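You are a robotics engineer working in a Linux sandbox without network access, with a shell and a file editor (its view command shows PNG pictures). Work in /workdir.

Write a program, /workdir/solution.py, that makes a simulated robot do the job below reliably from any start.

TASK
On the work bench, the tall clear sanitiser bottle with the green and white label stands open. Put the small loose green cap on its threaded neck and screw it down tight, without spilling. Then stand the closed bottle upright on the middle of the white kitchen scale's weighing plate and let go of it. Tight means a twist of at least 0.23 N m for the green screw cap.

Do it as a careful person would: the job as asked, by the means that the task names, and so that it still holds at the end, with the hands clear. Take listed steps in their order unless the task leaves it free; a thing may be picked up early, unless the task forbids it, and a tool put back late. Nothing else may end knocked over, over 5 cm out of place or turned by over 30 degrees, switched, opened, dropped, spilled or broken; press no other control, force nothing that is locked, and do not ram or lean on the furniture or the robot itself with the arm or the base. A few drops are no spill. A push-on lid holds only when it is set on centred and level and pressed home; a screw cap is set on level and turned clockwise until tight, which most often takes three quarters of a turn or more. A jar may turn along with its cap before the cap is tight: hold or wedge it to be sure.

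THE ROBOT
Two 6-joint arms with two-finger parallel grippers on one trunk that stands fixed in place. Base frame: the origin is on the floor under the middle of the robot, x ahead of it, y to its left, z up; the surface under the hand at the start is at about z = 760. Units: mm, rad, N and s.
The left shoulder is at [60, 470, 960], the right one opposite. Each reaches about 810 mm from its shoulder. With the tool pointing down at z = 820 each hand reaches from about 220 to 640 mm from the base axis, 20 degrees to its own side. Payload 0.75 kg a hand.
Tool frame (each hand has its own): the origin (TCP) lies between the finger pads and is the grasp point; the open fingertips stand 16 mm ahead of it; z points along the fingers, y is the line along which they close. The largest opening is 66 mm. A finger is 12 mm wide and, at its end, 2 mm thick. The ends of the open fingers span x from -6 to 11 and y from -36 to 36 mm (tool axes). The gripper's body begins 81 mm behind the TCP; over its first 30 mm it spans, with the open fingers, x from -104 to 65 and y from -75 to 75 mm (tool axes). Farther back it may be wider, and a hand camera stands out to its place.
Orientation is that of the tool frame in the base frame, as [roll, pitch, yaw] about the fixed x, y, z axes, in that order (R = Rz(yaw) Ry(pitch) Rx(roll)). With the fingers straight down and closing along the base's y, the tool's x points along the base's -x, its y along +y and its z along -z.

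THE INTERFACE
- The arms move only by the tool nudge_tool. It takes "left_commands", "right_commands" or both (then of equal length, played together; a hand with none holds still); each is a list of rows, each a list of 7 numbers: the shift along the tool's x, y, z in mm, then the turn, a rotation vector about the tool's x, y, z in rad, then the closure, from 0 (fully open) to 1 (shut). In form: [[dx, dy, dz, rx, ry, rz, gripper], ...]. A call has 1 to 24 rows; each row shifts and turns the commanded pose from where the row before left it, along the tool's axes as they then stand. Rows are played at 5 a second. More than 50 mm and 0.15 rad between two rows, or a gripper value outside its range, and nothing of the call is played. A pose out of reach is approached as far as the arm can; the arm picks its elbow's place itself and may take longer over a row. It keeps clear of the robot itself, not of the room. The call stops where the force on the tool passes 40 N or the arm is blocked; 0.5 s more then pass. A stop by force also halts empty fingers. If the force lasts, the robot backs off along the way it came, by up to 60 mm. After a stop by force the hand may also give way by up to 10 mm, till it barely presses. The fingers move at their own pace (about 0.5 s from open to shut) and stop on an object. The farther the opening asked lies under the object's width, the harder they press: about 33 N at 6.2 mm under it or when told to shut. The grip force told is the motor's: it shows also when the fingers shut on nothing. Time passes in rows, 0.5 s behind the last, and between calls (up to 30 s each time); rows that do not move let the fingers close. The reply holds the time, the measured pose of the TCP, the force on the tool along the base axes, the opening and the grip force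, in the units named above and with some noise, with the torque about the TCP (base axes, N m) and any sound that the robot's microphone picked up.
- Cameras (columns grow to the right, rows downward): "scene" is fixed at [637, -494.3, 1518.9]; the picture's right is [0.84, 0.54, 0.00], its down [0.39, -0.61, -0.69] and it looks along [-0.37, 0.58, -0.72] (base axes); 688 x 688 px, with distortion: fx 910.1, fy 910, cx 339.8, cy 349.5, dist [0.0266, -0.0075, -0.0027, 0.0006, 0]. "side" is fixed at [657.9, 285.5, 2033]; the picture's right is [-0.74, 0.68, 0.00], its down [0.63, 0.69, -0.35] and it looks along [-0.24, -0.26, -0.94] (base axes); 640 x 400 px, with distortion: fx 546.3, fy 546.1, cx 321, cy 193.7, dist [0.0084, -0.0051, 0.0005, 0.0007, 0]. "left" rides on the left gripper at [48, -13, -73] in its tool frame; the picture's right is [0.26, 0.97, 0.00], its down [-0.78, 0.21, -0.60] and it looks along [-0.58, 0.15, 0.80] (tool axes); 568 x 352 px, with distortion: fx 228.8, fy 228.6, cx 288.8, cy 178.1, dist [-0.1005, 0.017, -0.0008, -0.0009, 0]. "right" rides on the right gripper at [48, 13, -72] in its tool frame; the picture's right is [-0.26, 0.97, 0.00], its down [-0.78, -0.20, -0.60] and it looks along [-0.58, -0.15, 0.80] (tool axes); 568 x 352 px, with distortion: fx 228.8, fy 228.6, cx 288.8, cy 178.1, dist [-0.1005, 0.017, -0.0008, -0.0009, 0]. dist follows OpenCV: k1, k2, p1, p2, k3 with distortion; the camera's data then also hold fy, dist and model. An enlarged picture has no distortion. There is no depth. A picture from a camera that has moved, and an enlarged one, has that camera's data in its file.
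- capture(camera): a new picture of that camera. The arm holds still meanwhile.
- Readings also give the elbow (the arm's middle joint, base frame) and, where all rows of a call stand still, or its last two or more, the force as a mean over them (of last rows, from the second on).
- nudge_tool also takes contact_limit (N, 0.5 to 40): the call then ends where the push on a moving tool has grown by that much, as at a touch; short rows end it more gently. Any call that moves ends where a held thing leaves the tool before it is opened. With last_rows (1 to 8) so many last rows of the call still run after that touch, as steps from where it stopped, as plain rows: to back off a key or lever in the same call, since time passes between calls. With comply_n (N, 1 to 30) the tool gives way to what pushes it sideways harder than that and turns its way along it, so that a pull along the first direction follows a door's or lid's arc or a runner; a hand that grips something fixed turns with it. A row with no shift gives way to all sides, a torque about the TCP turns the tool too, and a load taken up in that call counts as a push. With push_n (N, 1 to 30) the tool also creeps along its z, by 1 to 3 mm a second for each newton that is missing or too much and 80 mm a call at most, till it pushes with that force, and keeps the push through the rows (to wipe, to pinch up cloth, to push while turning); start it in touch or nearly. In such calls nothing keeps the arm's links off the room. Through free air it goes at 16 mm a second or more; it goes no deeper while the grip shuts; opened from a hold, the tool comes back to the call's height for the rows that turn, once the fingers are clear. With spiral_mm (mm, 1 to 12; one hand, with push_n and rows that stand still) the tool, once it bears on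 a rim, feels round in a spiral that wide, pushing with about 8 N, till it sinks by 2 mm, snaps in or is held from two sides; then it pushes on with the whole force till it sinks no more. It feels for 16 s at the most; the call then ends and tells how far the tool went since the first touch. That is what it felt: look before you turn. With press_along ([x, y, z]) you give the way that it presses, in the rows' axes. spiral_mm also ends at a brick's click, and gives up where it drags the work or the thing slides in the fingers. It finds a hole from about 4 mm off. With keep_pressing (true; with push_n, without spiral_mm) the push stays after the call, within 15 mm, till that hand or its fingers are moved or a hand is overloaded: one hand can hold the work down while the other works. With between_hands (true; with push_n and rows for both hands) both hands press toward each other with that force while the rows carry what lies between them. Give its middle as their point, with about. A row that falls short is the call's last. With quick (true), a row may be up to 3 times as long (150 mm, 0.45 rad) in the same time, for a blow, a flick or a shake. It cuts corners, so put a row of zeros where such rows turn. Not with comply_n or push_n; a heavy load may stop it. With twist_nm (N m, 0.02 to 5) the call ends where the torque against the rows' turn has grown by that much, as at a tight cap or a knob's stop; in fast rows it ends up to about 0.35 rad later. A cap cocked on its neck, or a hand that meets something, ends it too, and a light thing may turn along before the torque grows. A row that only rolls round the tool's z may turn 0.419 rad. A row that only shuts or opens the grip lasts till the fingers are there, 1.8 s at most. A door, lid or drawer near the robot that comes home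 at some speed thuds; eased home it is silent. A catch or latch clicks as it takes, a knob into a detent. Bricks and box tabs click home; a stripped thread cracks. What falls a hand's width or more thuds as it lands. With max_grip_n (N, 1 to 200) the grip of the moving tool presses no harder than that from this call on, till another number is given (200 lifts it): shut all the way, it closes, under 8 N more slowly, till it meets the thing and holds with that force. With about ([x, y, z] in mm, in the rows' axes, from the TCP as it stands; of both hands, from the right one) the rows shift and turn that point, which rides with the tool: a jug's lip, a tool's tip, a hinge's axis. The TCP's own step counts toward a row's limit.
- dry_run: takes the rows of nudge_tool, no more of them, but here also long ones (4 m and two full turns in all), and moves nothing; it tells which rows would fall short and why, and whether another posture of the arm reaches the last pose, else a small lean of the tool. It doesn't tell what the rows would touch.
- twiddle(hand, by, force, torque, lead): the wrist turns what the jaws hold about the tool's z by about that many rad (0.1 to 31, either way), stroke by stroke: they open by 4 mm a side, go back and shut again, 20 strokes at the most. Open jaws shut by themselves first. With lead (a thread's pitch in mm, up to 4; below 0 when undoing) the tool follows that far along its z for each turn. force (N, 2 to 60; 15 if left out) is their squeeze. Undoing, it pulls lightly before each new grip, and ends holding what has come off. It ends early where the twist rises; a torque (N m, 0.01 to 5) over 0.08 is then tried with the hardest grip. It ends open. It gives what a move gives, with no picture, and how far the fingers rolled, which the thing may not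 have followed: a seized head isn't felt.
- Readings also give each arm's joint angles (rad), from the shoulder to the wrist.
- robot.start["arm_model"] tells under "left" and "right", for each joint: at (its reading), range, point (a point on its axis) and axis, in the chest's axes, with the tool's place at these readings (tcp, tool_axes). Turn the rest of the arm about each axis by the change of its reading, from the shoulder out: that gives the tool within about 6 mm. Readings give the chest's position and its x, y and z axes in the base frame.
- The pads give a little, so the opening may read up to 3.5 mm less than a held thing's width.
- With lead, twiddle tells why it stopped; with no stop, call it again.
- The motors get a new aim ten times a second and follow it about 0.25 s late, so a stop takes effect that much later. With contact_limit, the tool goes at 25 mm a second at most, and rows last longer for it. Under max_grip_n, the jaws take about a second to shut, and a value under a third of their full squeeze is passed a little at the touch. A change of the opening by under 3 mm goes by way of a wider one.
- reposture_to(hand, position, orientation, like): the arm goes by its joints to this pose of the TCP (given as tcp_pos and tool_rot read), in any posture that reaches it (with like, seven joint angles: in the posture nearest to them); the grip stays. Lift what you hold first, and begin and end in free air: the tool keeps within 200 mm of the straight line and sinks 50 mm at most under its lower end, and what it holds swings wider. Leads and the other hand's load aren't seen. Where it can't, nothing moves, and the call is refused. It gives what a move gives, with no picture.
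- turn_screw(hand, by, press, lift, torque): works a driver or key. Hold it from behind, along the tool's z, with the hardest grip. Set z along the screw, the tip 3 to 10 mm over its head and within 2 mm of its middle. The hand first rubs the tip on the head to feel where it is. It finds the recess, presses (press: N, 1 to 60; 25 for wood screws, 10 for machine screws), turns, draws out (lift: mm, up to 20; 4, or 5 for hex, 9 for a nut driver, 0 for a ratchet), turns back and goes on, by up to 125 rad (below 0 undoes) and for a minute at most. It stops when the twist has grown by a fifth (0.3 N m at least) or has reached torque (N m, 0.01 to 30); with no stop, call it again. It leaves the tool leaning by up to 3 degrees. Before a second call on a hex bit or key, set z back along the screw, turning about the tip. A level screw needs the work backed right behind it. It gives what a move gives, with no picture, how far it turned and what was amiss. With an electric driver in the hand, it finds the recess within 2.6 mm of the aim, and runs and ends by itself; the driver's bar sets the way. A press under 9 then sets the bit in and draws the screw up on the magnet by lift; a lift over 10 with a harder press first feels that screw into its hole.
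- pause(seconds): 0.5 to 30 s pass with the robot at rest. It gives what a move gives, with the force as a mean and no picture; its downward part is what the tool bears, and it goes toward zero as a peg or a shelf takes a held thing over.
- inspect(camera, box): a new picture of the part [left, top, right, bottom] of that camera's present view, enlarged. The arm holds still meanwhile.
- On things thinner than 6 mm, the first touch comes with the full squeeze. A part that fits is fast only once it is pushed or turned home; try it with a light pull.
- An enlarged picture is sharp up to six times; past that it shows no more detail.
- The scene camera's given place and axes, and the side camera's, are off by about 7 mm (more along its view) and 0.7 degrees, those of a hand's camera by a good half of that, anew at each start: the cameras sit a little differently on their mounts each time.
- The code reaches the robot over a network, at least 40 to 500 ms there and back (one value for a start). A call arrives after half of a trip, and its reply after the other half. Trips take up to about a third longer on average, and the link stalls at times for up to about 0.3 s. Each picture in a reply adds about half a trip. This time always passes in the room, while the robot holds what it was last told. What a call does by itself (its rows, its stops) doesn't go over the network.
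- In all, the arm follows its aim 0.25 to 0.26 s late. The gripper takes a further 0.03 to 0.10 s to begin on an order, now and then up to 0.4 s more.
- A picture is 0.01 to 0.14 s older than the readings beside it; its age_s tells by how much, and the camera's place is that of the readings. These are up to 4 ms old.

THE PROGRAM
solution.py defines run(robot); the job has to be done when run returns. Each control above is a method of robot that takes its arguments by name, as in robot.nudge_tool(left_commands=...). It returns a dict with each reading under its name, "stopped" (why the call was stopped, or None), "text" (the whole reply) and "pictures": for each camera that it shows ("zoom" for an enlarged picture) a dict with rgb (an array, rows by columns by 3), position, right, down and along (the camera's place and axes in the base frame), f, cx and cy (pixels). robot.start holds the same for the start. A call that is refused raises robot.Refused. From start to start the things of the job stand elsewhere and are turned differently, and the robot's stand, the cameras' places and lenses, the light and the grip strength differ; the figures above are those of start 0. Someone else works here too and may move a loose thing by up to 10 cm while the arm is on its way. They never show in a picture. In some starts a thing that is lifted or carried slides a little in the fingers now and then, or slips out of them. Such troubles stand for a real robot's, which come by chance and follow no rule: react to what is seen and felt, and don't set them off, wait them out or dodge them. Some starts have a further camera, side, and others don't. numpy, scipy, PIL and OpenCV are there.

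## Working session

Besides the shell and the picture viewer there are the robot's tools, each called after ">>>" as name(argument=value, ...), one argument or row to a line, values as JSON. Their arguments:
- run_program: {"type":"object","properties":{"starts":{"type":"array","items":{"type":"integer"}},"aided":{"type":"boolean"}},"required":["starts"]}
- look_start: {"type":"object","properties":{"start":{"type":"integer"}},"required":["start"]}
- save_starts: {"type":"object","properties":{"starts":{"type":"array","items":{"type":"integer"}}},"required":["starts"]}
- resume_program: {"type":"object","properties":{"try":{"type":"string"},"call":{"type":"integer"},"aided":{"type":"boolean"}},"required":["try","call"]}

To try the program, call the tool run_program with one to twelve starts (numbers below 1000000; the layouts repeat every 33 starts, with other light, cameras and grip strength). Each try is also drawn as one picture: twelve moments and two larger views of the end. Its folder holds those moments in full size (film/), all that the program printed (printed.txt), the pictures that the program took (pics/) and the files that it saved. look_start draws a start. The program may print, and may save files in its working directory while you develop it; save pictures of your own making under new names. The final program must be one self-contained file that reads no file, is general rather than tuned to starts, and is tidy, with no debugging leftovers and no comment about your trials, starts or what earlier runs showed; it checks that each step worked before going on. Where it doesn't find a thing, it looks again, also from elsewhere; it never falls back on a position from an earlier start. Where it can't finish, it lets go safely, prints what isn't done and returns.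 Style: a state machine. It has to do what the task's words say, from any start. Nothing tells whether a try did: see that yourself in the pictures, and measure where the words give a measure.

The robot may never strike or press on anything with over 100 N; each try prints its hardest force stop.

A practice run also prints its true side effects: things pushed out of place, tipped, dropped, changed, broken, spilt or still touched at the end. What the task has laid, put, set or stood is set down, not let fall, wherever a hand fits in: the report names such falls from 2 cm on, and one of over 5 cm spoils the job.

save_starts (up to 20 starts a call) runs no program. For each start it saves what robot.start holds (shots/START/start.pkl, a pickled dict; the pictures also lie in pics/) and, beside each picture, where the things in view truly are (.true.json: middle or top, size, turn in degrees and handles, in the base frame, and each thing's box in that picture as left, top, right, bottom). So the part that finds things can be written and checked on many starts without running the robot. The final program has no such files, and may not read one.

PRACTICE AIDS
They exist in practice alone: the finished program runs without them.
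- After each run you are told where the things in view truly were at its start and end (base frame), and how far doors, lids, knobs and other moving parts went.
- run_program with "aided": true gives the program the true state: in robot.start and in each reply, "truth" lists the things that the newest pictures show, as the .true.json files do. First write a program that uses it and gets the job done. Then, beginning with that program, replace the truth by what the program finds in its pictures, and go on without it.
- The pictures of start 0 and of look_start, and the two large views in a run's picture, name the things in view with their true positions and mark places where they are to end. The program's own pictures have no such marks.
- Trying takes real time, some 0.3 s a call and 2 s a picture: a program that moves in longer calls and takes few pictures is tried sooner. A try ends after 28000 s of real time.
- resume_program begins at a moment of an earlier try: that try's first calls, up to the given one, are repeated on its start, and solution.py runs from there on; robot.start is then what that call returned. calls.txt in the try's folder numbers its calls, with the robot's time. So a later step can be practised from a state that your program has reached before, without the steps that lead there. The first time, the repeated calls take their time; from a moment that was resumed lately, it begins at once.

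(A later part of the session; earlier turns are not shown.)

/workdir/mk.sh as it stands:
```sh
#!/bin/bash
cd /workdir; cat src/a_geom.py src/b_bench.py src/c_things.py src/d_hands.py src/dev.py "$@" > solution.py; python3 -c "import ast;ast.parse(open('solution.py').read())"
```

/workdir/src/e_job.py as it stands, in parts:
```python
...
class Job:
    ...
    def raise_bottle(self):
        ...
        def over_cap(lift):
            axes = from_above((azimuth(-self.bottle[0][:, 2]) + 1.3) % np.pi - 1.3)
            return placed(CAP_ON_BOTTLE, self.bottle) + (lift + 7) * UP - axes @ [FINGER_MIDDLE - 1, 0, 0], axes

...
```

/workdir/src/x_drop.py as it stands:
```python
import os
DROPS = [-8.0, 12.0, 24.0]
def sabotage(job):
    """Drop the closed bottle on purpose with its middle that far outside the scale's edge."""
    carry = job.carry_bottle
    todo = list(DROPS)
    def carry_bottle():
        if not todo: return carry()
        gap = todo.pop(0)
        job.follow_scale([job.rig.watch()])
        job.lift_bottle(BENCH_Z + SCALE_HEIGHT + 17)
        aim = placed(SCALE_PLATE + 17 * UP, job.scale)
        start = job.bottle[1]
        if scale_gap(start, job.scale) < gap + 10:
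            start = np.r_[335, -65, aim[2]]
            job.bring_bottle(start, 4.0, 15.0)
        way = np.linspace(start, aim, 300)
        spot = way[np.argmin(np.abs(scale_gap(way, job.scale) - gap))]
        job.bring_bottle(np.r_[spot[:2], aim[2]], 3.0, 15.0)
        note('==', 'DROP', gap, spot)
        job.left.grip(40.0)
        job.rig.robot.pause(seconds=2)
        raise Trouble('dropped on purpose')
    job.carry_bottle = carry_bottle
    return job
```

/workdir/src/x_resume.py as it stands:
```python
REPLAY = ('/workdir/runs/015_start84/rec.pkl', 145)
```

```bash
cd /workdir && cat src/c_things.py; cat nt.sh n2.sh; ./mk.sh src/e_job.py src/x_drop.py src/x_resume.py; ls runs/015_start84; grep -n "==" runs/015_start84/notes.txt | cut -c1-100
```

```text
# ---------------------------------------------------------------- finding things by their outlines

BOTTLE_PROFILE = [(32.0, 0.0), (33.6, 4.0), (34.3, 60.0), (34.2, 112.0), (33.8, 126.0), (32.1, 138.0),
                  (28.4, 144.0), (23.5, 150.0), (19.7, 155.0), (12.5, 160.0)]
BOTTLE_RADIUS = 34.3
NECK_RADIUS, NECK_FOOT, NECK_TOP = 12.8, 167.0, 176.3
LABEL_BANDS = [(40.2, 46.2), (101.9, 109.5)]
CAP_RADIUS, CAP_HEIGHT, CAP_SEAT, THREAD_PITCH = 14.6, 16.0, 162.2, 4.0
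CAP_ON_BOTTLE = (CAP_SEAT + CAP_HEIGHT / 2) * UP
SCALE_HALF, SCALE_CORNER, SCALE_HEIGHT = np.array([85.0, 110.0]), 20.0, 18.0
SCALE_BUTTON = np.array([-55.0, 86.0, SCALE_HEIGHT + 2])
SCALE_PLATE = np.array([0.0, -18.0, SCALE_HEIGHT])
FINGER_OUTLINE = [((13.8, 37.4, -4.0), (8.1, 34.5, 16.0), 14), ((8.1, 33.0, 16.0), (-1.85, 33.0, 16.0), 7),
                  ((-1.85, 33.0, 16.0), (-8.6, 33.0, -24.0), 18)]

LESS_WARM = np.array([0.0, -1 / 0.12, 0.0])
GREENER = np.array([0.0, 0.0, 1 / 0.2])
CAP_GREEN = np.array([0.0, -1 / 1.2, 1 / 0.45])
DARKER = np.array([-1 / 0.6, 0.0, 0.0])
WHITER = np.array([1 / 1.5, -1 / 0.6, 0.0])


def ring(radius, z, count=72):
    angles = np.linspace(0, 2 * np.pi, count, endpoint=False)
    return np.c_[radius * np.cos(angles), radius * np.sin(angles), np.full(count, z)]


def placed(points, pose):
    return points @ pose[0].T + pose[1]


def compose(outer, inner):
    return outer[0] @ inner[0], placed(inner[1], outer)


def inverse(pose):
    return pose[0].T, -pose[1] @ pose[0]


def standing(place, yaw=0.0):
    return rotation(yaw * UP), np.array(place, float)


def curve_normals(view, points, ahead):
    """Image normals of a curve, on the right of its run from points to ahead."""
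    run = view.project(ahead) - view.project(points)
    return unit(np.c_[run[:, 1], -run[:, 0]] + 1e-9)


def silhouette(view, solid, pose, spacing):
    """Points on the outline of a convex solid, in its own frame, and their outward image normals."""
    local = (placed(solid, pose) - view.pose[1]) @ view.pose[0]
    if local[:, 2].min() < 8:
        return np.zeros((0, 3)), np.zeros((0, 2))
    hull = cv2.convexHull((1000 * local[:, :2] / local[:, 2:]).astype(np.float32), returnPoints=False)[:, 0]
    hull = np.r_[hull, hull[0]]
    flat = local[hull, :2] / local[hull, 2:] * local[:, 2].mean()
    length = np.r_[0, np.cumsum(np.linalg.norm(np.diff(flat, axis=0), axis=1))]
    at = np.arange(0.3, length[-1] - 0.3, spacing)
    points, behind, ahead = (np.column_stack([np.interp(at + d, length, c) for c in solid[hull].T])
                             for d in (0, -0.3, 0.3))
    return points, curve_normals(view, placed(behind, pose), placed(ahead, pose))


BODY_SOLID = np.vstack([ring(r, z) for r, z in BOTTLE_PROFILE])
NECK_SOLID = np.vstack([ring(NECK_RADIUS, NECK_FOOT), ring(NECK_RADIUS, NECK_TOP)])
CAP_SOLID = np.vstack([ring(CAP_RADIUS, 0.0), ring(CAP_RADIUS, CAP_HEIGHT - 1), ring(CAP_RADIUS - 1, CAP_HEIGHT)])
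SCALE_SOLID = np.vstack([corner + np.c_[np.sign(corner[:, :2] + 1e-6) * (SCALE_HALF - SCALE_CORNER), np.zeros(72)]
                         for corner in (ring(SCALE_CORNER, SCALE_HEIGHT - 5), ring(SCALE_CORNER, SCALE_HEIGHT - 0.5))])


def body_edges(view, pose):
    """Edges to expect: points in the thing's frame, image normals, and the colour step inward across them."""
    edges = [(*silhouette(view, BODY_SOLID, pose, 4.0), LESS_WARM)]
    eye = (view.pose[1] - pose[1]) @ pose[0]
    for number, band in enumerate(LABEL_BANDS):
        for z, outward in zip(band, (-1, 1)):
            points = ring(BOTTLE_RADIUS, z, 48)
            facing = np.sum(unit(points * [1, 1, 0]) * unit(eye - points), 1)
            points = points[(facing > 0.12) | ((facing < -0.15) & (number == 1))]
            here = placed(points, pose)
            normals = curve_normals(view, here, placed(points @ rotation(0.01 * UP).T, pose))
            away = view.project(here + outward * pose[0][:, 2]) - view.project(here)
            edges.append((points, normals * np.sign(np.sum(normals * away, 1))[:, None], GREENER))
    return edges


def open_bottle_edges(view, pose):
    return [*body_edges(view, pose), (*silhouette(view, NECK_SOLID, pose, 3.0), LESS_WARM)]


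def closed_bottle_edges(view, pose):
    """Only the cap: the clear body hardly shows against the white scale."""
    return [(*silhouette(view, CAP_SOLID + CAP_SEAT * UP, pose, 1.5), CAP_GREEN)]


def whole_bottle_edges(view, pose):
    return [*body_edges(view, pose), *closed_bottle_edges(view, pose)]


def cap_edges(view, pose):
    return [(*silhouette(view, CAP_SOLID, pose, 1.5), CAP_GREEN)]


def scale_edges(view, pose):
    return [(*silhouette(view, SCALE_SOLID, pose, 6.0), WHITER)]


def finger_edges(view, pose):
    """The outline of the open fingers' ends, in the tool's frame."""
    edges = []
    for side in (-1, 1):
        for start, end, count in FINGER_OUTLINE:
            start, end = np.array([start, end]) * [1, side, 1]
            points = np.linspace(start, end, count + 2)[1:-1]
            normals = curve_normals(view, placed(points, pose), placed(points - 0.01 * side * (end - start), pose))
            edges.append((points, normals, DARKER))
    return edges


def pixels_per_mm(view, point):
    return view.focal[0] / max((point - view.pose[1]) @ view.pose[0][:, 2], 30.0)


def edge_image(view, colour, sigma):
    sigma = 2 ** (round(2 * np.log2(max(sigma, 0.7))) / 2)
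    key = (tuple(colour), sigma)
    if key not in view.cache:
        view.cache[key] = blur(view.logs() @ colour.astype(np.float32), sigma)
    return view.cache[key]


def edge_scores(views, model, pose, shifts, width):
    """For each shift of the thing, the share of its expected edges that the views show."""
    total, count = np.zeros(len(shifts)), np.zeros(len(shifts))
    for view in views:
        step = max(1.0, width * pixels_per_mm(view, pose[1] + 60 * UP))
        for points, normals, colour in model(view, pose):
            if len(points):
                image = edge_image(view, colour, 0.6 * step)
                pixels = view.project(placed(points, pose) + shifts[:, None])
                jump = sample(image, pixels - step * normals) - sample(image, pixels + step * normals)
                seen = view.inside(pixels, step + 1)
                total += np.sum(np.clip(jump, -0.5, 1.0) * seen, 1)
                count += np.sum(0.3 + 0.7 * seen, 1)
    return total / (count + 1e-6)


def square(half, step):
    line = np.arange(-half, half + 1e-6, step)
    return np.array([(x, y, 0.0) for x in line for y in line])


def fit_edges(views, model, pose, spread, reaches=(4.0, 2.0, 1.2)):
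    """Fit the thing's pose to the nearest edges; returns it with the share of edges that were found."""
    start, change, share = pose, np.zeros(6), 0.0
    for reach in reaches:
        marks = []
        for view in views:
            for points, normals, colour in model(view, pose):
                if not len(points):
                    continue
                density = pixels_per_mm(view, placed(points, pose).mean(0))
                step = max(1.0, 0.35 * density)
                span = max(reach * density, 1.5)
                offsets = np.linspace(-span, span, 33)
                pixels = view.project(placed(points, pose))
                line = pixels[:, None] + offsets[:, None] * normals[:, None]
                image = edge_image(view, colour, 0.7 * step)
                jump = sample(image, line - step * normals[:, None]) - sample(image, line + step * normals[:, None])
                best = np.argmax(jump * (1 - 0.25 * (offsets / span) ** 2), 1)
                strength = jump[np.arange(len(best)), best]
                seen = view.inside(pixels, span + step + 1)
                found = seen & (best > 0) & (best < len(offsets) - 1) & (strength > 0.35)
                aims = pixels + offsets[best, None] * normals
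                weights = np.minimum(strength, 1.5) / np.hypot(0.5, 0.3 * density)
                marks.append((view, points[found], normals[found], aims[found], weights[found], seen.sum()))
        if sum(len(mark[1]) for mark in marks) < 8:
            return pose, 0.0

        def misfit(trial):
            trial_pose = moved(start, trial * spread, start[1])
            gaps = [weights * np.sum((view.project(placed(points, trial_pose)) - aims) * normals, 1)
                    for view, points, normals, aims, weights, _ in marks]
            return np.nan_to_num(np.concatenate([*gaps, trial]), nan=9.0)

        fit = least_squares(misfit, change, loss="cauchy", f_scale=max(1.0, 0.7 * reach), max_nfev=20)
        change = fit.x
        pose = moved(start, change * spread, start[1])
        share = np.sum(np.abs(fit.fun[:-6]) < 2.0) / max(sum(mark[5] for mark in marks), 40)
    return pose, share


UPRIGHT = np.r_[0.0, 0.0, 0.0, 10.0, 10.0, 0.0]
LEANING = np.r_[0.03, 0.03, 0.0, 5.0, 5.0, 0.0]
LYING = np.r_[0.02, 0.02, 0.1, 8.0, 8.0, 2.0]


def clarities(views, model, pose, width=1.2):
    return np.array([edge_scores([view], model, pose, np.zeros((1, 3)), width)[0] for view in views])


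def measure(views, model, pose, spread):
    """Fit a thing's pose to the views that show it; returns the pose and how clearly it shows at best."""
    fitted, _ = fit_edges(views, model, pose, spread)
    scores = clarities(views, model, fitted)
    showing = [view for view, score in zip(views, scores) if score > 0.45 * scores.max()]
    if 0 < len(showing) < len(views):
        fitted, _ = fit_edges(showing, model, pose, spread)
        scores = clarities(showing, model, fitted)
    return fitted, scores.max()


def find_loose(views, model, pose, half, lean):
    """Pose of a thing that may have shifted any way by up to half, and how clearly it shows."""
    shifts = np.vstack([square(half, half / 4) + z * UP for z in np.linspace(-half, half, 9)])
    scores = sum(edge_scores([view], model, pose, shifts, half / 5).clip(0) ** 3 for view in views)
    return measure(views, model, (pose[0], pose[1] + shifts[scores.argmax()]), np.r_[lean, lean, 0, 4, 4, 4])


def find_near(views, model, place, half):
    """Where an upright round thing stands within half a square's side of a place, and how clearly it shows."""
    tiles = square(60.0 * np.ceil(max(half - 30, 0) / 60), 60.0)
    shifts = square(min(half, 30.0), 3.0)
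    scores = np.array([[edge_scores([view], model, standing(place + tile), shifts, 2.5) for view in views]
                       for tile in tiles])
    support = np.sum(scores.clip(0) ** 3, 1)
    tile, shift = np.unravel_index(support.argmax(), support.shape)
    pose, clarity = measure(views, model, standing(place + tiles[tile] + shifts[shift]), UPRIGHT)
    return pose[1], clarity


def find_lying(views, place, half):
    """Pose of the closed bottle if it lies with its cap near a place, and how clearly it shows."""
    cap, _ = find_near(views, cap_edges, np.r_[place[:2], BENCH_Z + BOTTLE_RADIUS - CAP_HEIGHT / 2], half)
    shifts, best = square(9.0, 3.0), (-np.inf,)
    for yaw in np.radians(np.arange(0, 360, 2)):
        axes = rotation(yaw * UP) @ rotation([0, np.pi / 2, 0])
        foot = cap + CAP_HEIGHT / 2 * UP - axes @ CAP_ON_BOTTLE
        scores = sum(edge_scores([view], whole_bottle_edges, (axes, foot), shifts, 2.5).clip(0) ** 3 for view in views)
        if scores.max() > best[0]:
            best = scores.max(), (axes, foot + shifts[scores.argmax()])
    return measure(views, whole_bottle_edges, best[1], LYING)


def find_scale(views):
    """Pose of the scale, with its display end toward its own +y, and how well its outline shows."""
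    cells = COARSE_GRID + SCALE_HEIGHT * UP
    evidence = np.zeros(cells.shape[:2], np.float32)
    for view in views:
        light, warmth, green = np.moveaxis(blur(view.logs(), 1.0) - wood_colour(view), -1, 0)
        white = (warmth < -0.55) & (light > -0.1) & (np.abs(green - 0.27) < 0.15)
        evidence += sample(white.astype(np.float32) - wood_mask(view), view.project(cells))
    around = square(160.0, 4 * CELL)[:, :2]
    best = (-np.inf,)
    for yaw in np.radians(np.arange(-90, 90, 4)):
        beyond = np.max(np.abs(around @ rotation(yaw * UP)[:2, :2]) - SCALE_HALF, 1)
        kernel = np.select([beyond < 0, beyond < 15], [1.0, -1.0]).astype(np.float32)
        scores = cv2.filter2D(evidence, -1, kernel.reshape(65, 65), borderType=cv2.BORDER_CONSTANT)
        best = max(best, (scores.max(), yaw, scores.argmax()))
    pose = standing(cells.reshape(-1, 3)[best[2]] - SCALE_HEIGHT * UP, best[1])
    pose, share = fit_edges(views, scale_edges, pose, np.r_[0, 0, 0.1, 10, 10, 0], (10.0, 5.0, 2.5))
    darkness = []
    for side in (1, -1):
        spot = placed(SCALE_BUTTON * [side, side, 1], pose)
        contrast = 0.0
        for view in views:
            inner, outer = (view.project(spot + ring(radius, 0.0, 16)) for radius in (6.5, 16.0))
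            if view.inside(outer).all():
                light = view.logs()[..., 0]
                contrast += max(np.percentile(sample(light, outer), 30) - np.median(sample(light, inner)), 0.0)
        darkness.append(contrast)
    if darkness[1] > darkness[0]:
        pose = (pose[0] @ rotation(np.pi * UP), pose[1])
    return pose, share, abs(darkness[0] - darkness[1])
#!/bin/bash
sed "s/'foot_top_z'/z/g; s/'centre': //g; s/\.0\b//g; s/  */ /g; s/'//g; s/stopped in row//; s/the commanded pose is now the measured one//" $1/notes.txt | cut -c1-${2:-220}
#!/bin/bash
./nt.sh $1 ${2:-190} | grep -v " look \| left \[\| right \[" 
calls.txt
film
film.png
keep.pkl
notes.txt
pics
printed.txt
rec.pkl
solution.py
1:[0 0s] == get_ready | T [[366.0, -57.0, 848.0], -127.0, 0, [760.0, 936.0]] [[480.0, -140.0, 768.0]
4:[2 8s] == survey | T [[366.0, -57.0, 848.0], -127.0, 0, [760.0, 936.0]] [[480.0, -140.0, 768.0], 1
11:[6 11s] == reach_bottle | T [[366.0, -57.0, 848.0], -127.0, 0, [760.0, 936.0]] [[480.0, -140.0, 7
24:[19 26s] == shift_bottle | T [[366.0, -57.0, 848.0], -127.0, 0, [760.0, 936.0]] [[480.0, -140.0, 
40:[35 42s] == hold_bottle | T [[339.0, -72.0, 848.0], -127.0, 0, [760.0, 936.0]] [[480.0, -140.0, 7
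46:[41 47s] == pick_cap | T [[339.0, -72.0, 848.0], -127.0, 0, [760.0, 936.0]] [[480.0, -140.0, 768.
65:[61 64s] == set_cap_on | T [[339.0, -73.0, 848.0], -127.0, 0, [760.0, 937.0]] [[480.0, -141.0, 78
85:[83 84s] == screw_cap | T [[339.0, -73.0, 848.0], -127.0, 1, [760.0, 937.0]] [[340.0, -74.0, 934.
126:[131 131s] == check_cap | T [[340.0, -74.0, 848.0], -127.0, 1, [760.0, 937.0]] [[340.0, -73.0, 9
130:[140 140s] == reach_bottle | T [[340.0, -74.0, 848.0], -127.0, 0, [760.0, 936.0]] [[340.0, -74.0
136:[145 143s] == carry_bottle | T [[340.0, -74.0, 848.0], -127.0, 0, [760.0, 936.0]] [[340.0, -74.0
151:[159 162s] == check_place | T [[523.0, 162.0, 866.0], -129.0, 0, [778.0, 954.0]] [[523.0, 162.0,
```

>>> resume_program(
  try="015_start84",
  call=145,
  aided=true,
)

```text
start 84: the program ran to its end; ended at 423 s after 197 calls; force stops 0; side effects: refill gel/cap was dropped, not set down; picture: runs/017_start84/film.png
truly, at the start (base frame, mm): sanitiser refill bottle middle [366.0, -57.0, 848.0], turned -127.0 degrees; kitchen scale pan top [520.0, 162.0, 778.0], turned 180.0 degrees; green screw cap middle [480.0, -140.0, 768.0], turned 180.0 degrees; kitchen scale tare button middle [465.0, 266.0, 779.0], slid to -0.0 (shut 0.0, open 2.0); pink spray button middle [620.0, -80.0, 871.0], slid to -0.0 (shut 0.0, open 5.0); kitchen scale middle [520.0, 180.0, 769.0], turned 180.0 degrees; clear spray cover middle [620.0, -80.0, 867.0], turned -170.0 degrees; small orange pump middle [625.0, -165.0, 871.0], slid to -0.0 (shut 0.0, open 6.0); white spray button middle [620.0, -250.0, 871.0], slid to -0.0 (shut 0.0, open 5.0); orange pump top middle [620.0, -165.0, 812.0], turned 4.0 degrees; clear spray cover middle [620.0, -250.0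, 867.0], turned 165.0 degrees; pink spray top middle [620.0, -80.0, 813.0], turned -170.0 degrees; white spray top middle [620.0, -250.0, 813.0], turned 165.0 degrees
truly, at the end (base frame, mm): sanitiser refill bottle middle [522.0, 159.0, 866.0], turned -118.0 degrees; kitchen scale pan top [520.0, 162.0, 778.0], turned 180.0 degrees; green screw cap middle [522.0, 159.0, 948.0], turned 146.0 degrees; kitchen scale tare button middle [465.0, 266.0, 779.0], slid to -0.0 (shut 0.0, open 2.0); kitchen scale middle [520.0, 180.0, 769.0], turned 180.0 degrees; large white pump head middle [631.0, -390.0, 992.0], slid to -0.0 (shut 0.0, open 14.0); large white pump top middle [635.0, -395.0, 869.0], turned -146.0 degrees; white spray button middle [620.0, -250.0, 871.0], slid to -0.0 (shut 0.0, open 5.0); clear spray cover middle [620.0, -250.0, 867.0], turned 165.0 degrees; blue spray button middle [770.0, 40.0, 871.0], slid to -0.0 (shut 0.0, open 5.0); white spray top middle [620.0, -250.0, 813.0], turned 165.0 degrees; clear spray cover middle [770.0, 40.0, 867.0], turned 180.0 degrees; blue spray top middle [770.0, 40.0, 813.0], turned 180.0 degrees; small orange pump middle [625.0, -165.0, 871.0], slid to -0.0 (shut 0.0, open 6.0); orange pump top middle [620.0, -165.0, 812.0], turned 4.0 degrees; pink spray button middle [620.0, -80.0, 871.0], slid to -0.0 (shut 0.0, open 5.0)
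truly, parts that move: kitchen scale tare button slides from 0 (shut) to 2 (open) mm: -0 at the start, -0 to -0 on the way, -0 at the end; pink spray button slides from 0 (shut) to 5 (open) mm: -0 at the start, -0 to -0 on the way, -0 at the end; small orange pump slides from 0 (shut) to 6 (open) mm: -0 at the start, -0 to -0 on the way, -0 at the end; white spray button slides from 0 (shut) to 5 (open) mm: -0 at the start, -0 to -0 on the way, -0 at the end; large white pump head slides from 0 (shut) to 14 (open) mm: -0 at the start, -0 to -0 on the way, -0 at the end; blue spray button slides from 0 (shut) to 5 (open) mm: -0 at the start, -0 to -0 on the way, -0 at the end
carry_bottle: dropped on purpose
carry_bottle: dropped on purpose
raise_bottle: stopped in row 13 (right hand): the held thing left the tool; the commanded pose is now the measured one
carry_bottle: dropped on purpose
Done: the closed bottle stands 5 mm from the middle of the weighing plate.
```

```bash
cd /workdir && ./n2.sh runs/017_start84 200 | awk '/== carry_bottle/{f=1} f' | grep -v "down \[" | head -120
```

```text
[145 143s] == carry_bottle | T [[340, -74, 848], -127, 0, [760, 936]] [[340, -74, 930], 137, 0, [922, 938]]
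[146 143s] scale again [522.1 163.9 778. ] [0. 0. 0.] 1
[147 162s] gripped 26.9 33
[150 165s] held bottle [341.6 -76.5 794.4] 0.45 was [340.9 -69.9 793.5] 26.9 | T [[341, -77, 882], -127, 1, [793, 971]] [[341, -79, 964], 137, 1, [956, 972]]
[152 170s] == DROP -8 [459.3 80.3 794.8] | T [[458, 80, 887], -127, 0, [798, 975]] [[458, 81, 969], 137, 1, [960, 977]]
[154 173s] !!!! dropped on purpose
[154 173s] == start_over | T [[458, 79, 866], -127, 0, [778, 954]] [[458, 79, 948], 137, 0, [940, 956]]
[158 178s] == survey | T [[458, 79, 866], -127, 0, [778, 954]] [[458, 79, 948], 137, 0, [940, 956]]
[163 182s] scale [521.8 165. 778. ] [ 0. 0. -0.2] 0.53 2.34
[163 182s] lying [ 597.8 -245. 791.8] [ 637.1 -317.1 793. ] 0.23 {[458, 79, 948], yaw: 137, tilt: 0, z: [940, 956]}
[163 182s] bottle [458.9 81.1 778. ] 0.75 210
[163 182s] == reach_bottle | T [[458, 79, 866], -127, 0, [778, 954]] [[458, 79, 948], 137, 0, [940, 956]]
[167 189s] bottle [459.4 80.8 778. ] 0.95 18
[171 192s] bottle [459.4 80.7 778. ] 0.95 18
[174 194s] bottle [459.4 80.7 778. ] 0.73 18
[174 194s] == carry_bottle | T [[458, 79, 866], -127, 0, [778, 954]] [[458, 79, 948], 137, 0, [940, 956]]
[175 194s] scale again [522.4 164. 778. ] [ 0. 0. -0.1] 0.73
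[176 197s] gripped 27.6 33.3
[179 200s] held bottle [456.9 80.4 795. ] 0.48 was [459.4 81.9 794.7] 27.6 | T [[457, 79, 883], -128, 1, [794, 971]] [[456, 78, 964], 136, 1, [956, 973]]
[184 209s] == DROP 12 [437.1 59.8 795. ] | T [[437, 62, 881], -129, 2, [791, 970]] [[437, 59, 962], 135, 2, [954, 971]]
[186 213s] !!!! dropped on purpose
[186 213s] == start_over | T [[381, -35, 794], 152, 90, [755, 833]] [[340, -105, 794], 150, 90, [776, 813]]
[190 218s] == survey | T [[381, -35, 794], 152, 90, [755, 833]] [[340, -105, 794], 150, 90, [776, 813]]
[195 223s] scale [522.1 163.8 778. ] [0. 0. 0.1] 0.68 1.18
[195 223s] lying [ 341.1 -103.6 794.3] [382.3 -32.5 793.7] 0.5 {[340, -105, 794], yaw: 150, tilt: 90, z: [776, 813]}
[195 223s] == raise_bottle | T [[381, -35, 794], 152, 90, [755, 833]] [[340, -105, 794], 150, 90, [776, 813]]
[199 234s] lying [ 341.4 -103.5 793.8] [382.4 -32.2 793.4] 0.61 {[340, -105, 794], yaw: 150, tilt: 90, z: [776, 813]}
[202 237s] lying [ 341.4 -103.6 794.1] [382.3 -32.3 793.6] 0.6 {[340, -105, 794], yaw: 150, tilt: 90, z: [776, 813]}
[205 241s] lying [ 341.3 -103.6 794.4] [382.2 -32.3 793.7] 0.56 {[340, -105, 794], yaw: 150, tilt: 90, z: [776, 813]}
[209 250s] gripped 28.8 9.5 == {[340, -106, 794], yaw: 150, tilt: 90, z: [776, 813]} [ 340.7 -102.2 801.8]
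[210 253s] STOP nudge_tool  13 (right hand): the held thing left the tool; 
[210 253s] !!!!  13 (right hand): the held thing left the tool; 
[210 253s] == start_over | T [[385, -29, 794], 153, 90, [754, 834]] [[346, -101, 794], 151, 90, [775, 813]]
[214 258s] == survey | T [[385, -29, 794], 153, 90, [754, 834]] [[346, -101, 794], 151, 90, [775, 813]]
[219 263s] scale [521.8 164. 778. ] [0. 0. 0.] 0.7 2
[219 263s] lying [347.3 -99.4 794.7] [386.2 -27. 793.8] 0.59 {[346, -101, 794], yaw: 151, tilt: 90, z: [775, 813]}
[219 263s] == raise_bottle | T [[385, -29, 794], 153, 90, [754, 834]] [[346, -101, 794], 151, 90, [775, 813]]
[223 272s] lying [347.3 -98.9 793.6] [386.5 -26.7 793.3] 0.61 {[346, -101, 794], yaw: 151, tilt: 90, z: [775, 813]}
[226 276s] lying [347.2 -99.3 794.3] [386.3 -27. 793.7] 0.6 {[346, -101, 794], yaw: 151, tilt: 90, z: [775, 813]}
[231 281s] lying [347. -99.1 794.5] [386.3 -26.9 793.8] 0.57 {[346, -101, 794], yaw: 151, tilt: 90, z: [775, 813]}
[234 290s] gripped 28.8 9.1 == {[345, -101, 794], yaw: 151, tilt: 90, z: [776, 813]} [345. -98.5 798.9]
[235 294s] == hangs | T [[375, -44, 854], -126, 6, [761, 946]] [[373, -53, 935], 139, 6, [924, 945]]
[239 297s] == stands | T [[374, -44, 851], -126, 8, [758, 944]] [[371, -55, 932], 138, 8, [921, 943]]
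[240 298s] == start_over | T [[377, -33, 848], -126, 0, [760, 936]] [[377, -33, 930], 138, 0, [922, 938]]
[243 301s] == survey | T [[377, -33, 848], -126, 0, [760, 936]] [[377, -33, 930], 138, 0, [922, 938]]
[247 304s] scale [521.7 164.6 778. ] [ 0. 0. -0.1] 0.68 2.58
[247 304s] lying [301.1 126.7 795.8] [336.8 52.7 795.3] 0.3 {[377, -33, 930], yaw: 138, tilt: 0, z: [922, 938]}
[247 304s] bottle [377.4 -30.2 760. ] 0.8 210
[247 304s] == reach_bottle | T [[377, -33, 848], -126, 0, [760, 936]] [[377, -33, 930], 138, 0, [922, 938]]
[251 312s] bottle [378.1 -31. 760. ] 0.93 18
[255 314s] bottle [378.1 -30.9 760. ] 0.93 18
[261 320s] bottle [378.2 -30.9 760. ] 0.89 18
[261 320s] == carry_bottle | T [[377, -33, 848], -126, 0, [760, 936]] [[377, -33, 930], 138, 0, [922, 938]]
[262 320s] scale again [522.1 163.9 778. ] [ 0. 0. -0.] 1
[263 322s] gripped 28.1 33.1
[266 324s] held bottle [379.6 -30.4 796.4] 0.49 was [380.4 -31.6 796.6] 28.1 | T [[379, -32, 884], -126, 0, [796, 972]] [[379, -32, 966], 138, 0, [958, 974]]
[269 329s] == DROP 24 [437.3 48.2 795.8] | T [[438, 47, 886], -126, 0, [798, 974]] [[437, 47, 968], 138, 0, [960, 976]]
[271 333s] !!!! dropped on purpose
[271 333s] == start_over | T [[393, -64, 794], 159, 90, [753, 835]] [[361, -139, 794], 157, 90, [775, 814]]
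[275 338s] == survey | T [[393, -64, 794], 159, 90, [753, 835]] [[361, -139, 794], 157, 90, [775, 814]]
[280 343s] scale [522.1 163.8 778. ] [0. 0. 0.1] 0.71 1.2
[280 343s] lying [ 363.1 -138. 794.3] [394.5 -62.1 793.8] 0.58 {[361, -139, 794], yaw: 157, tilt: 90, z: [775, 814]}
[280 343s] == raise_bottle | T [[393, -64, 794], 159, 90, [753, 835]] [[361, -139, 794], 157, 90, [775, 814]]
[284 353s] lying [ 363.2 -137.3 793.2] [394.2 -61.2 793. ] 0.66 {[361, -139, 794], yaw: 157, tilt: 90, z: [775, 814]}
[287 357s] lying [ 363.1 -137.7 793.9] [394.2 -61.6 793.5] 0.63 {[361, -139, 794], yaw: 157, tilt: 90, z: [775, 814]}
[291 361s] lying [ 363.1 -137.5 794.2] [394.3 -61.4 793.6] 0.58 {[361, -139, 794], yaw: 157, tilt: 90, z: [775, 814]}
[294 369s] gripped 28.8 8.9 == {[365, -141, 794], yaw: 158, tilt: 90, z: [774, 814]} [ 365.9 -133.7 800.1]
[296 374s] == hangs | T [[381, -88, 857], -120, 2, [767, 946]] [[383, -90, 938], 144, 2, [930, 947]]
[301 378s] == stands | T [[380, -88, 849], -120, 3, [759, 939]] [[382, -91, 931], 144, 3, [922, 940]]
[302 379s] == start_over | T [[377, -86, 848], -120, 0, [760, 936]] [[377, -86, 930], 144, 0, [922, 938]]
[305 383s] == survey | T [[377, -86, 848], -120, 0, [760, 936]] [[377, -86, 930], 144, 0, [922, 938]]
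[310 388s] scale [521.7 164.2 778. ] [ 0. 0. -0.] 0.67 1.95
[310 388s] lying [329.5 14.2 841.9] [366.8 -58.6 849.6] 0.32 {[377, -86, 930], yaw: 144, tilt: 0, z: [922, 938]}
[310 388s] bottle [378.8 -83. 760. ] 0.76 210
[310 388s] == reach_bottle | T [[377, -86, 848], -120, 0, [760, 936]] [[377, -86, 930], 144, 0, [922, 938]]
[314 394s] bottle [378.9 -83.6 760. ] 0.93 18
[318 397s] bottle [379.1 -83.7 760. ] 0.93 18
[321 400s] bottle [379.1 -83.7 760. ] 0.94 18
[321 400s] == carry_bottle | T [[377, -86, 848], -120, 0, [760, 936]] [[377, -86, 930], 144, 0, [922, 938]]
[322 400s] scale again [522.1 164. 778. ] [0. 0. 0.] 1
[323 402s] gripped 27.6 33
[326 405s] held bottle [378. -84.1 796.4] 0.49 was [379.8 -84.6 796.1] 27.4 | T [[378, -87, 885], -120, 1, [796, 973]] [[377, -86, 966], 144, 1, [958, 975]]
[329 411s] held bottle [523.8 163.7 799.6] 0.5 was [523.3 161.7 800.4] 27.4 | T [[523, 160, 887], -118, 1, [798, 976]] [[522, 162, 969], 146, 1, [961, 977]]
[331 411s] scale again [522. 163.7 778. ] [0. 0. 0.] 0.61
[336 418s] open [ 0.4 -1.2 0.1]
[336 418s] == check_place | T [[522, 159, 866], -118, 0, [778, 954]] [[522, 159, 948], 146, 0, [940, 956]]
[339 420s] scale again [522.2 164.7 778. ] [0. 0. 0.1] 0.83
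[342 420s] bottle [524.1 160.6 778. ] 0.94 18
[342 420s] off 4.56
```

View /workdir/runs/017_start84/film.png

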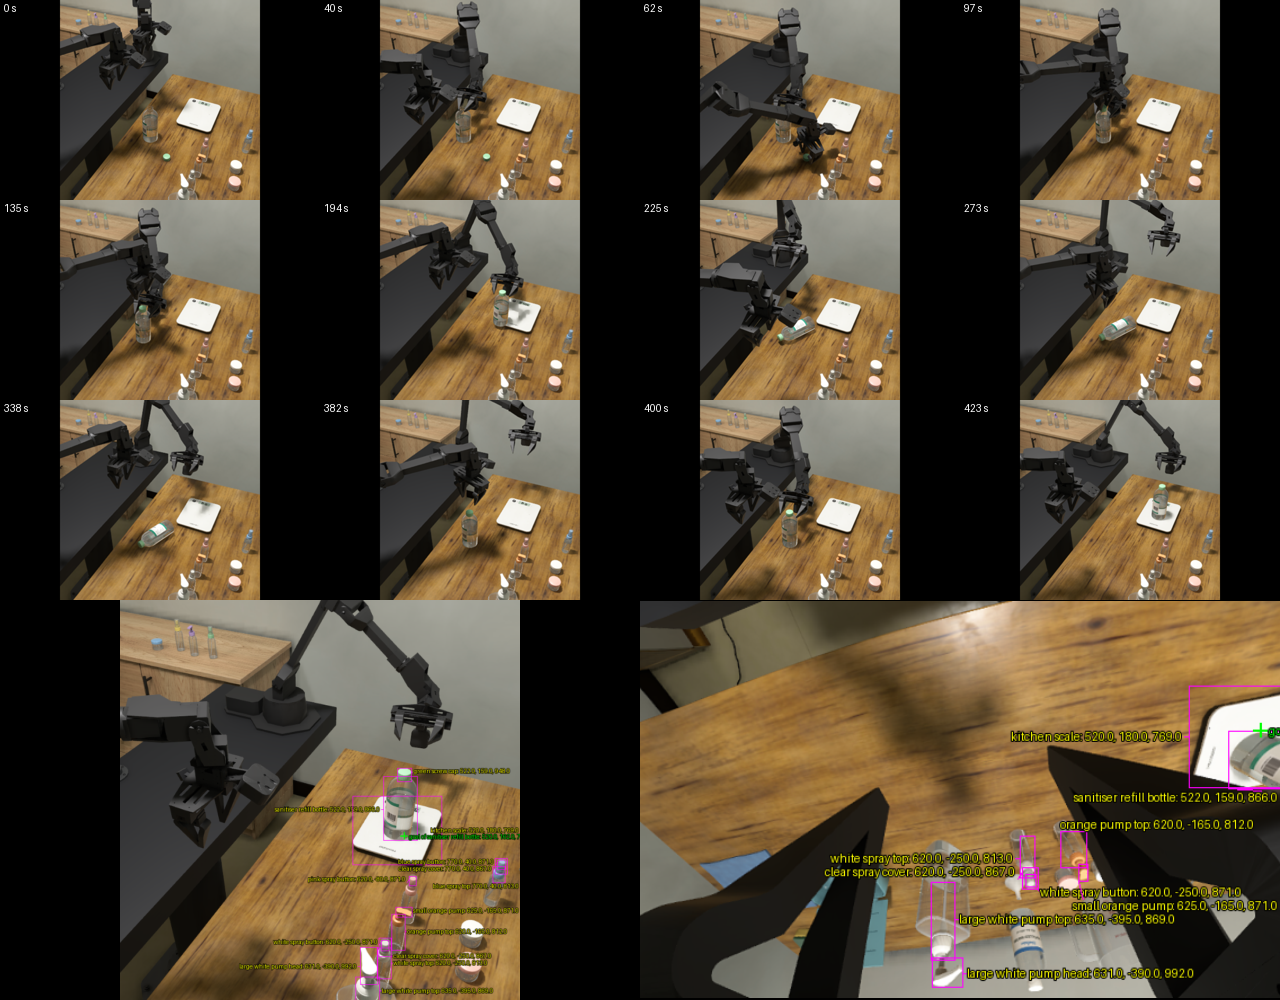

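```bash
cd /workdir && sed -i 's/return placed(CAP_ON_BOTTLE, self.bottle) + (lift + 7) \* UP/return placed(CAP_ON_BOTTLE, self.bottle) + (lift + 3) * UP/' src/e_job.py && echo "REPLAY = ('/workdir/runs/015_start88/rec.pkl', 158)" > src/x_resume.py && sed -i 's/^DROPS = .*/DROPS = [10.0, 22.0, 4.0]/' src/x_drop.py && ./mk.sh src/e_job.py src/x_drop.py src/x_resume.py && grep -n "== carry" runs/015_start88/notes.txt runs/015_start94/notes.txt | cut -c1-100
```

```text
runs/015_start88/notes.txt:148:[158 166s] == carry_bottle | T [[309.0, -56.0, 848.0], -35.0, 0, [760
runs/015_start94/notes.txt:143:[154 153s] == carry_bottle | T [[331.0, -65.0, 848.0], -5.0, 0, [760.
```

>>> resume_program(
  try="015_start88",
  call=158,
  aided=true,
)

```text
start 88: the program ran to its end; ended at 486 s after 224 calls; force stops 0; side effects: refill gel/cap was dropped, not set down; picture: runs/018_start88/film.png
truly, at the start (base frame, mm): sanitiser refill bottle middle [434.0, -52.0, 848.0], turned -35.0 degrees; kitchen scale pan top [470.0, 112.0, 778.0], turned 180.0 degrees; green screw cap middle [430.0, -190.0, 768.0], turned 180.0 degrees; kitchen scale middle [470.0, 130.0, 769.0], turned 180.0 degrees; kitchen scale tare button middle [415.0, 216.0, 779.0], slid to -0.0 (shut 0.0, open 2.0); pink spray button middle [570.0, -130.0, 871.0], slid to -0.0 (shut 0.0, open 5.0); clear spray cover middle [570.0, -130.0, 867.0], turned -170.0 degrees; small orange pump middle [575.0, -215.0, 871.0], slid to -0.0 (shut 0.0, open 6.0); pink spray top middle [570.0, -130.0, 813.0], turned -170.0 degrees; orange pump top middle [570.0, -215.0, 812.0], turned 4.0 degrees; white spray button middle [570.0, -300.0, 871.0], slid to -0.0 (shut 0.0, open 5.0);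 clear spray cover middle [570.0, -300.0, 867.0], turned 165.0 degrees; white spray top middle [570.0, -300.0, 813.0], turned 165.0 degrees; small pink-topped spray bottle middle [570.0, -130.0, 805.0], turned -170.0 degrees; small orange-topped lotion bottle middle [570.0, -215.0, 805.0], turned 4.0 degrees; small white-topped spray bottle middle [570.0, -300.0, 805.0], turned 165.0 degrees
truly, at the end (base frame, mm): sanitiser refill bottle middle [465.0, 114.0, 866.0], turned 118.0 degrees; kitchen scale pan top [470.0, 112.0, 778.0], turned -180.0 degrees; green screw cap middle [465.0, 114.0, 948.0], turned -32.0 degrees; kitchen scale tare button middle [415.0, 216.0, 779.0], slid to -0.0 (shut 0.0, open 2.0); kitchen scale middle [470.0, 130.0, 769.0], turned -180.0 degrees; pink spray button middle [570.0, -130.0, 871.0], slid to -0.0 (shut 0.0, open 5.0); clear spray cover middle [570.0, -130.0, 867.0], turned -170.0 degrees; small orange pump middle [575.0, -215.0, 871.0], slid to -0.0 (shut 0.0, open 6.0); pink spray top middle [570.0, -130.0, 813.0], turned -170.0 degrees; orange pump top middle [570.0, -215.0, 812.0], turned 4.0 degrees; blue spray button middle [720.0, -10.0, 871.0], slid to -0.0 (shut 0.0, open 5.0); clear spray cover middle [720.0, -10.0, 867.0], turned 180.0 degrees; blue spray top middle [720.0, -10.0, 813.0], turned 180.0 degrees; white spray button middle [570.0, -300.0, 871.0], slid to -0.0 (shut 0.0, open 5.0); clear spray cover middle [570.0, -300.0, 867.0], turned 165.0 degrees; small pink-topped spray bottle middle [570.0, -130.0, 805.0], turned -170.0 degrees
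truly, parts that move: kitchen scale tare button slides from 0 (shut) to 2 (open) mm: -0 at the start, -0 to -0 on the way, -0 at the end; pink spray button slides from 0 (shut) to 5 (open) mm: -0 at the start, -0 to -0 on the way, -0 at the end; small orange pump slides from 0 (shut) to 6 (open) mm: -0 at the start, -0 to -0 on the way, -0 at the end; white spray button slides from 0 (shut) to 5 (open) mm: -0 at the start, -0 to -0 on the way, -0 at the end; large white pump head slides from 0 (shut) to 14 (open) mm: -0 at the start, -0 to -0 on the way, -0 at the end; blue spray button slides from 0 (shut) to 5 (open) mm: -0 at the start, -0 to -0 on the way, -0 at the end
carry_bottle: dropped on purpose
carry_bottle: stopped in row 1 (left hand): the held thing left the tool; the commanded pose is now the measured one
survey: the bottle does not show
carry_bottle: dropped on purpose
carry_bottle: stopped in row 9 (left hand): the held thing left the tool; the commanded pose is now the measured one
Done: the closed bottle stands 8 mm from the middle of the weighing plate.
```

```bash
cd /workdir && ./n2.sh runs/018_start88 170 | awk '/== carry_bottle/{f=1} f' | grep -v "down \[\|scale \|bottle \[.* 18$" | head -120
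```

```text
[158 166s] == carry_bottle | T [[309, -56, 848], -35, 0, [760, 936]] [[309, -56, 930], 175, 0, [922, 938]]
[160 185s] gripped 27.9 33.3
[163 188s] held bottle [308.1 -56. 790.1] 0.49 was [307.5 -52. 792.6] 27.5 | T [[309, -60, 881], -34, 1, [793, 970]] [[310, -59, 963], 176, 1, [955, 971]]
[166 192s] == DROP 10 [374.9 16.1 792.2] | T [[377, 12, 886], -34, 1, [797, 975]] [[377, 14, 968], 176, 1, [959, 976]]
[168 196s] !!!! dropped on purpose
[168 196s] == start_over | T [[299, -75, 794], -43, 90, [756, 832]] [[243, -134, 794], 137, 90, [773, 815]]
[172 202s] == survey | T [[299, -75, 794], -43, 90, [756, 832]] [[243, -134, 794], 137, 90, [773, 815]]
[177 206s] lying [ 240.6 -130.1 794.2] [297. -70.3 793.2] 0.65 {[243, -134, 794], yaw: 137, tilt: 90, z: [773, 815]}
[177 206s] == raise_bottle | T [[299, -75, 794], -43, 90, [756, 832]] [[243, -134, 794], 137, 90, [773, 815]]
[181 214s] lying [ 240.8 -129.7 793.7] [297.3 -70. 793.3] 0.62 {[243, -134, 794], yaw: 137, tilt: 90, z: [773, 815]}
[184 218s] lying [ 240.8 -129.4 793.4] [297.4 -69.8 793.2] 0.61 {[243, -134, 794], yaw: 137, tilt: 90, z: [773, 815]}
[188 223s] lying [ 240.9 -129.7 793.9] [297.4 -70. 793.5] 0.51 {[243, -134, 794], yaw: 137, tilt: 90, z: [773, 815]}
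[190 230s] gripped 27.9 9.1 == {[243, -135, 794], yaw: 137, tilt: 90, z: [773, 815]} [ 240.9 -129.7 795.4]
[192 236s] == hangs | T [[278, -96, 862], -40, 7, [770, 955]] [[286, -90, 944], 170, 7, [933, 954]]
[199 243s] == stands | T [[276, -96, 851], -41, 7, [758, 943]] [[285, -91, 932], 169, 7, [921, 942]]
[200 245s] == start_over | T [[266, -104, 848], -40, 0, [760, 936]] [[266, -104, 930], 170, 0, [922, 938]]
[203 249s] == survey | T [[266, -104, 848], -40, 0, [760, 936]] [[266, -104, 930], 170, 0, [922, 938]]
[208 255s] lying [ 680. -292.3 793.7] [ 761.7 -299.7 789.8] 0.22 {[266, -104, 930], yaw: 170, tilt: 0, z: [922, 938]}
[208 255s] bottle [264.6 -98.9 760. ] 0.64 210
[208 255s] == reach_bottle | T [[266, -104, 848], -40, 0, [760, 936]] [[266, -104, 930], 170, 0, [922, 938]]
[223 273s] bottle [264.4 -98.2 760. ] 0.56 130
[227 278s] == carry_bottle | T [[266, -104, 848], -40, 0, [760, 936]] [[266, -104, 930], 170, 0, [922, 938]]
[229 280s] gripped 28.2 33.4
[231 283s] STOP nudge_tool  1 (left hand): the held thing left the tool; 
[231 283s] !!!!  1 (left hand): the held thing left the tool; 
[231 283s] == start_over | T [[264, -103, 848], -38, 0, [760, 936]] [[264, -103, 930], 171, 0, [922, 938]]
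[235 288s] == survey | T [[264, -103, 848], -38, 0, [760, 936]] [[264, -103, 930], 171, 0, [922, 938]]
[240 293s] lying [ 693.3 -132.7 793.8] [ 617.2 -101.7 792.9] 0.22 {[264, -103, 930], yaw: 171, tilt: 0, z: [922, 938]}
[240 293s] bottle [264.2 -98.4 760. ] 0.41 210
[240 293s] !!!! the bottle does not show
[240 293s] == start_over | T [[264, -103, 848], -38, 0, [760, 936]] [[264, -103, 930], 171, 0, [922, 938]]
[242 300s] == survey | T [[264, -103, 848], -38, 0, [760, 936]] [[264, -103, 930], 171, 0, [922, 938]]
[247 305s] lying [416.5 32.8 779.1] [414.4 114.8 784.8] 0.27 {[264, -103, 930], yaw: 171, tilt: 0, z: [922, 938]}
[247 305s] bottle [263.1 -98.3 760. ] 0.53 210
[247 305s] == reach_bottle | T [[264, -103, 848], -38, 0, [760, 936]] [[264, -103, 930], 171, 0, [922, 938]]
[264 326s] bottle [262.5 -97.1 760. ] 0.53 130
[265 328s] == carry_bottle | T [[264, -103, 848], -38, 0, [760, 936]] [[264, -103, 930], 171, 0, [922, 938]]
[267 330s] gripped 28.2 33.2
[270 333s] held bottle [ 260.2 -101.4 792.5] 0.48 was [263. -97. 795.1] 28.2 | T [[263, -103, 883], -38, 1, [795, 972]] [[262, -104, 965], 172, 1, [957, 973]]
[272 338s] == DROP 4 [377.5 21.7 793.9] | T [[378, 21, 884], -38, 2, [794, 973]] [[379, 19, 965], 172, 2, [957, 974]]
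[274 342s] !!!! dropped on purpose
[274 342s] == start_over | T [[368, 20, 866], -37, 2, [777, 956]] [[369, 18, 948], 173, 2, [939, 957]]
[278 347s] == survey | T [[315, -125, 794], 115, 90, [753, 835]] [[241, -160, 794], -65, 90, [773, 816]]
[283 352s] lying [ 238.8 -154.5 794.4] [ 313.4 -120. 794.1] 0.69 {[241, -160, 794], yaw: -65, tilt: 90, z: [773, 816]}
[283 352s] == raise_bottle | T [[315, -125, 794], 115, 90, [753, 835]] [[241, -160, 794], -65, 90, [773, 816]]
[287 363s] lying [ 238.6 -154. 793. ] [ 313.3 -119.6 792.9] 0.69 {[241, -160, 794], yaw: -65, tilt: 90, z: [773, 816]}
[290 367s] lying [ 238.8 -154.1 793.3] [ 313.5 -119.7 793.2] 0.7 {[241, -160, 794], yaw: -65, tilt: 90, z: [773, 816]}
[294 372s] lying [ 238.9 -154.5 793.8] [ 313.5 -119.9 793.6] 0.67 {[241, -160, 794], yaw: -65, tilt: 90, z: [773, 816]}
[297 380s] gripped 27.9 8.6 == {[242, -163, 794], yaw: -64, tilt: 90, z: [773, 816]} [ 238.4 -157.5 795.7]
[299 386s] == hangs | T [[295, -132, 862], 117, 1, [773, 951]] [[296, -133, 944], -34, 1, [936, 952]]
[306 392s] == stands | T [[294, -135, 849], 117, 1, [760, 937]] [[296, -134, 930], -33, 1, [922, 939]]
[307 394s] == start_over | T [[292, -136, 848], 117, 0, [760, 936]] [[292, -136, 930], -33, 0, [922, 938]]
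[310 398s] == survey | T [[292, -136, 848], 117, 0, [760, 936]] [[292, -136, 930], -33, 0, [922, 938]]
[315 403s] lying [309.7 -17.1 788.9] [295.5 -97.7 796.6] 0.3 {[292, -136, 930], yaw: -33, tilt: 0, z: [922, 938]}
[315 403s] bottle [ 290.6 -130.5 760. ] 0.59 210
[315 403s] == reach_bottle | T [[292, -136, 848], 117, 0, [760, 936]] [[292, -136, 930], -33, 0, [922, 938]]
[327 418s] bottle [ 290.6 -130. 760. ] 0.53 130
[328 421s] == carry_bottle | T [[292, -136, 848], 117, 0, [760, 936]] [[292, -136, 930], -33, 0, [922, 938]]
[330 422s] gripped 27.9 33.3
[333 426s] held bottle [ 286.8 -132.6 791.2] 0.47 was [ 289.1 -129. 794.2] 28.2 | T [[290, -136, 882], 117, 1, [793, 971]] [[288, -136, 964], -33, 1, [955, 972]]
[334 429s] STOP nudge_tool  9 (left hand): the held thing left the tool; 
[334 429s] !!!!  9 (left hand): the held thing left the tool; 
[334 429s] == start_over | T [[308, -112, 848], 116, 0, [760, 936]] [[308, -112, 930], -34, 0, [922, 938]]
[338 434s] == survey | T [[308, -112, 848], 116, 0, [760, 936]] [[308, -112, 930], -34, 0, [922, 938]]
[343 440s] lying [218.8 -46.3 792.1] [286.8 -92.6 793.3] 0.28 {[308, -112, 930], yaw: -34, tilt: 0, z: [922, 938]}
[343 440s] bottle [ 306.3 -107.1 760. ] 0.61 210
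[343 440s] == reach_bottle | T [[308, -112, 848], 116, 0, [760, 936]] [[308, -112, 930], -34, 0, [922, 938]]
[360 462s] == carry_bottle | T [[308, -112, 848], 116, 0, [760, 936]] [[308, -112, 930], -34, 0, [922, 938]]
[362 464s] gripped 27.9 32.9
[365 467s] held bottle [ 306.8 -109.3 789.6] 0.53 was [ 309. -107.2 793.9] 27.5 | T [[309, -111, 882], 117, 0, [794, 970]] [[309, -111, 964], -33, 0, [956, 972]]
[368 473s] held bottle [465.8 114.2 792.5] 0.44 was [461.9 114.3 791.5] 27.5 | T [[467, 114, 884], 116, 2, [794, 973]] [[470, 114, 966], -34, 2, [957, 974]]
[376 481s] open [ 0.1 0.6 -5.4]
[376 481s] == check_place | T [[465, 114, 866], 118, 0, [778, 954]] [[465, 114, 948], -32, 0, [940, 956]]
[382 483s] off 7.92
```

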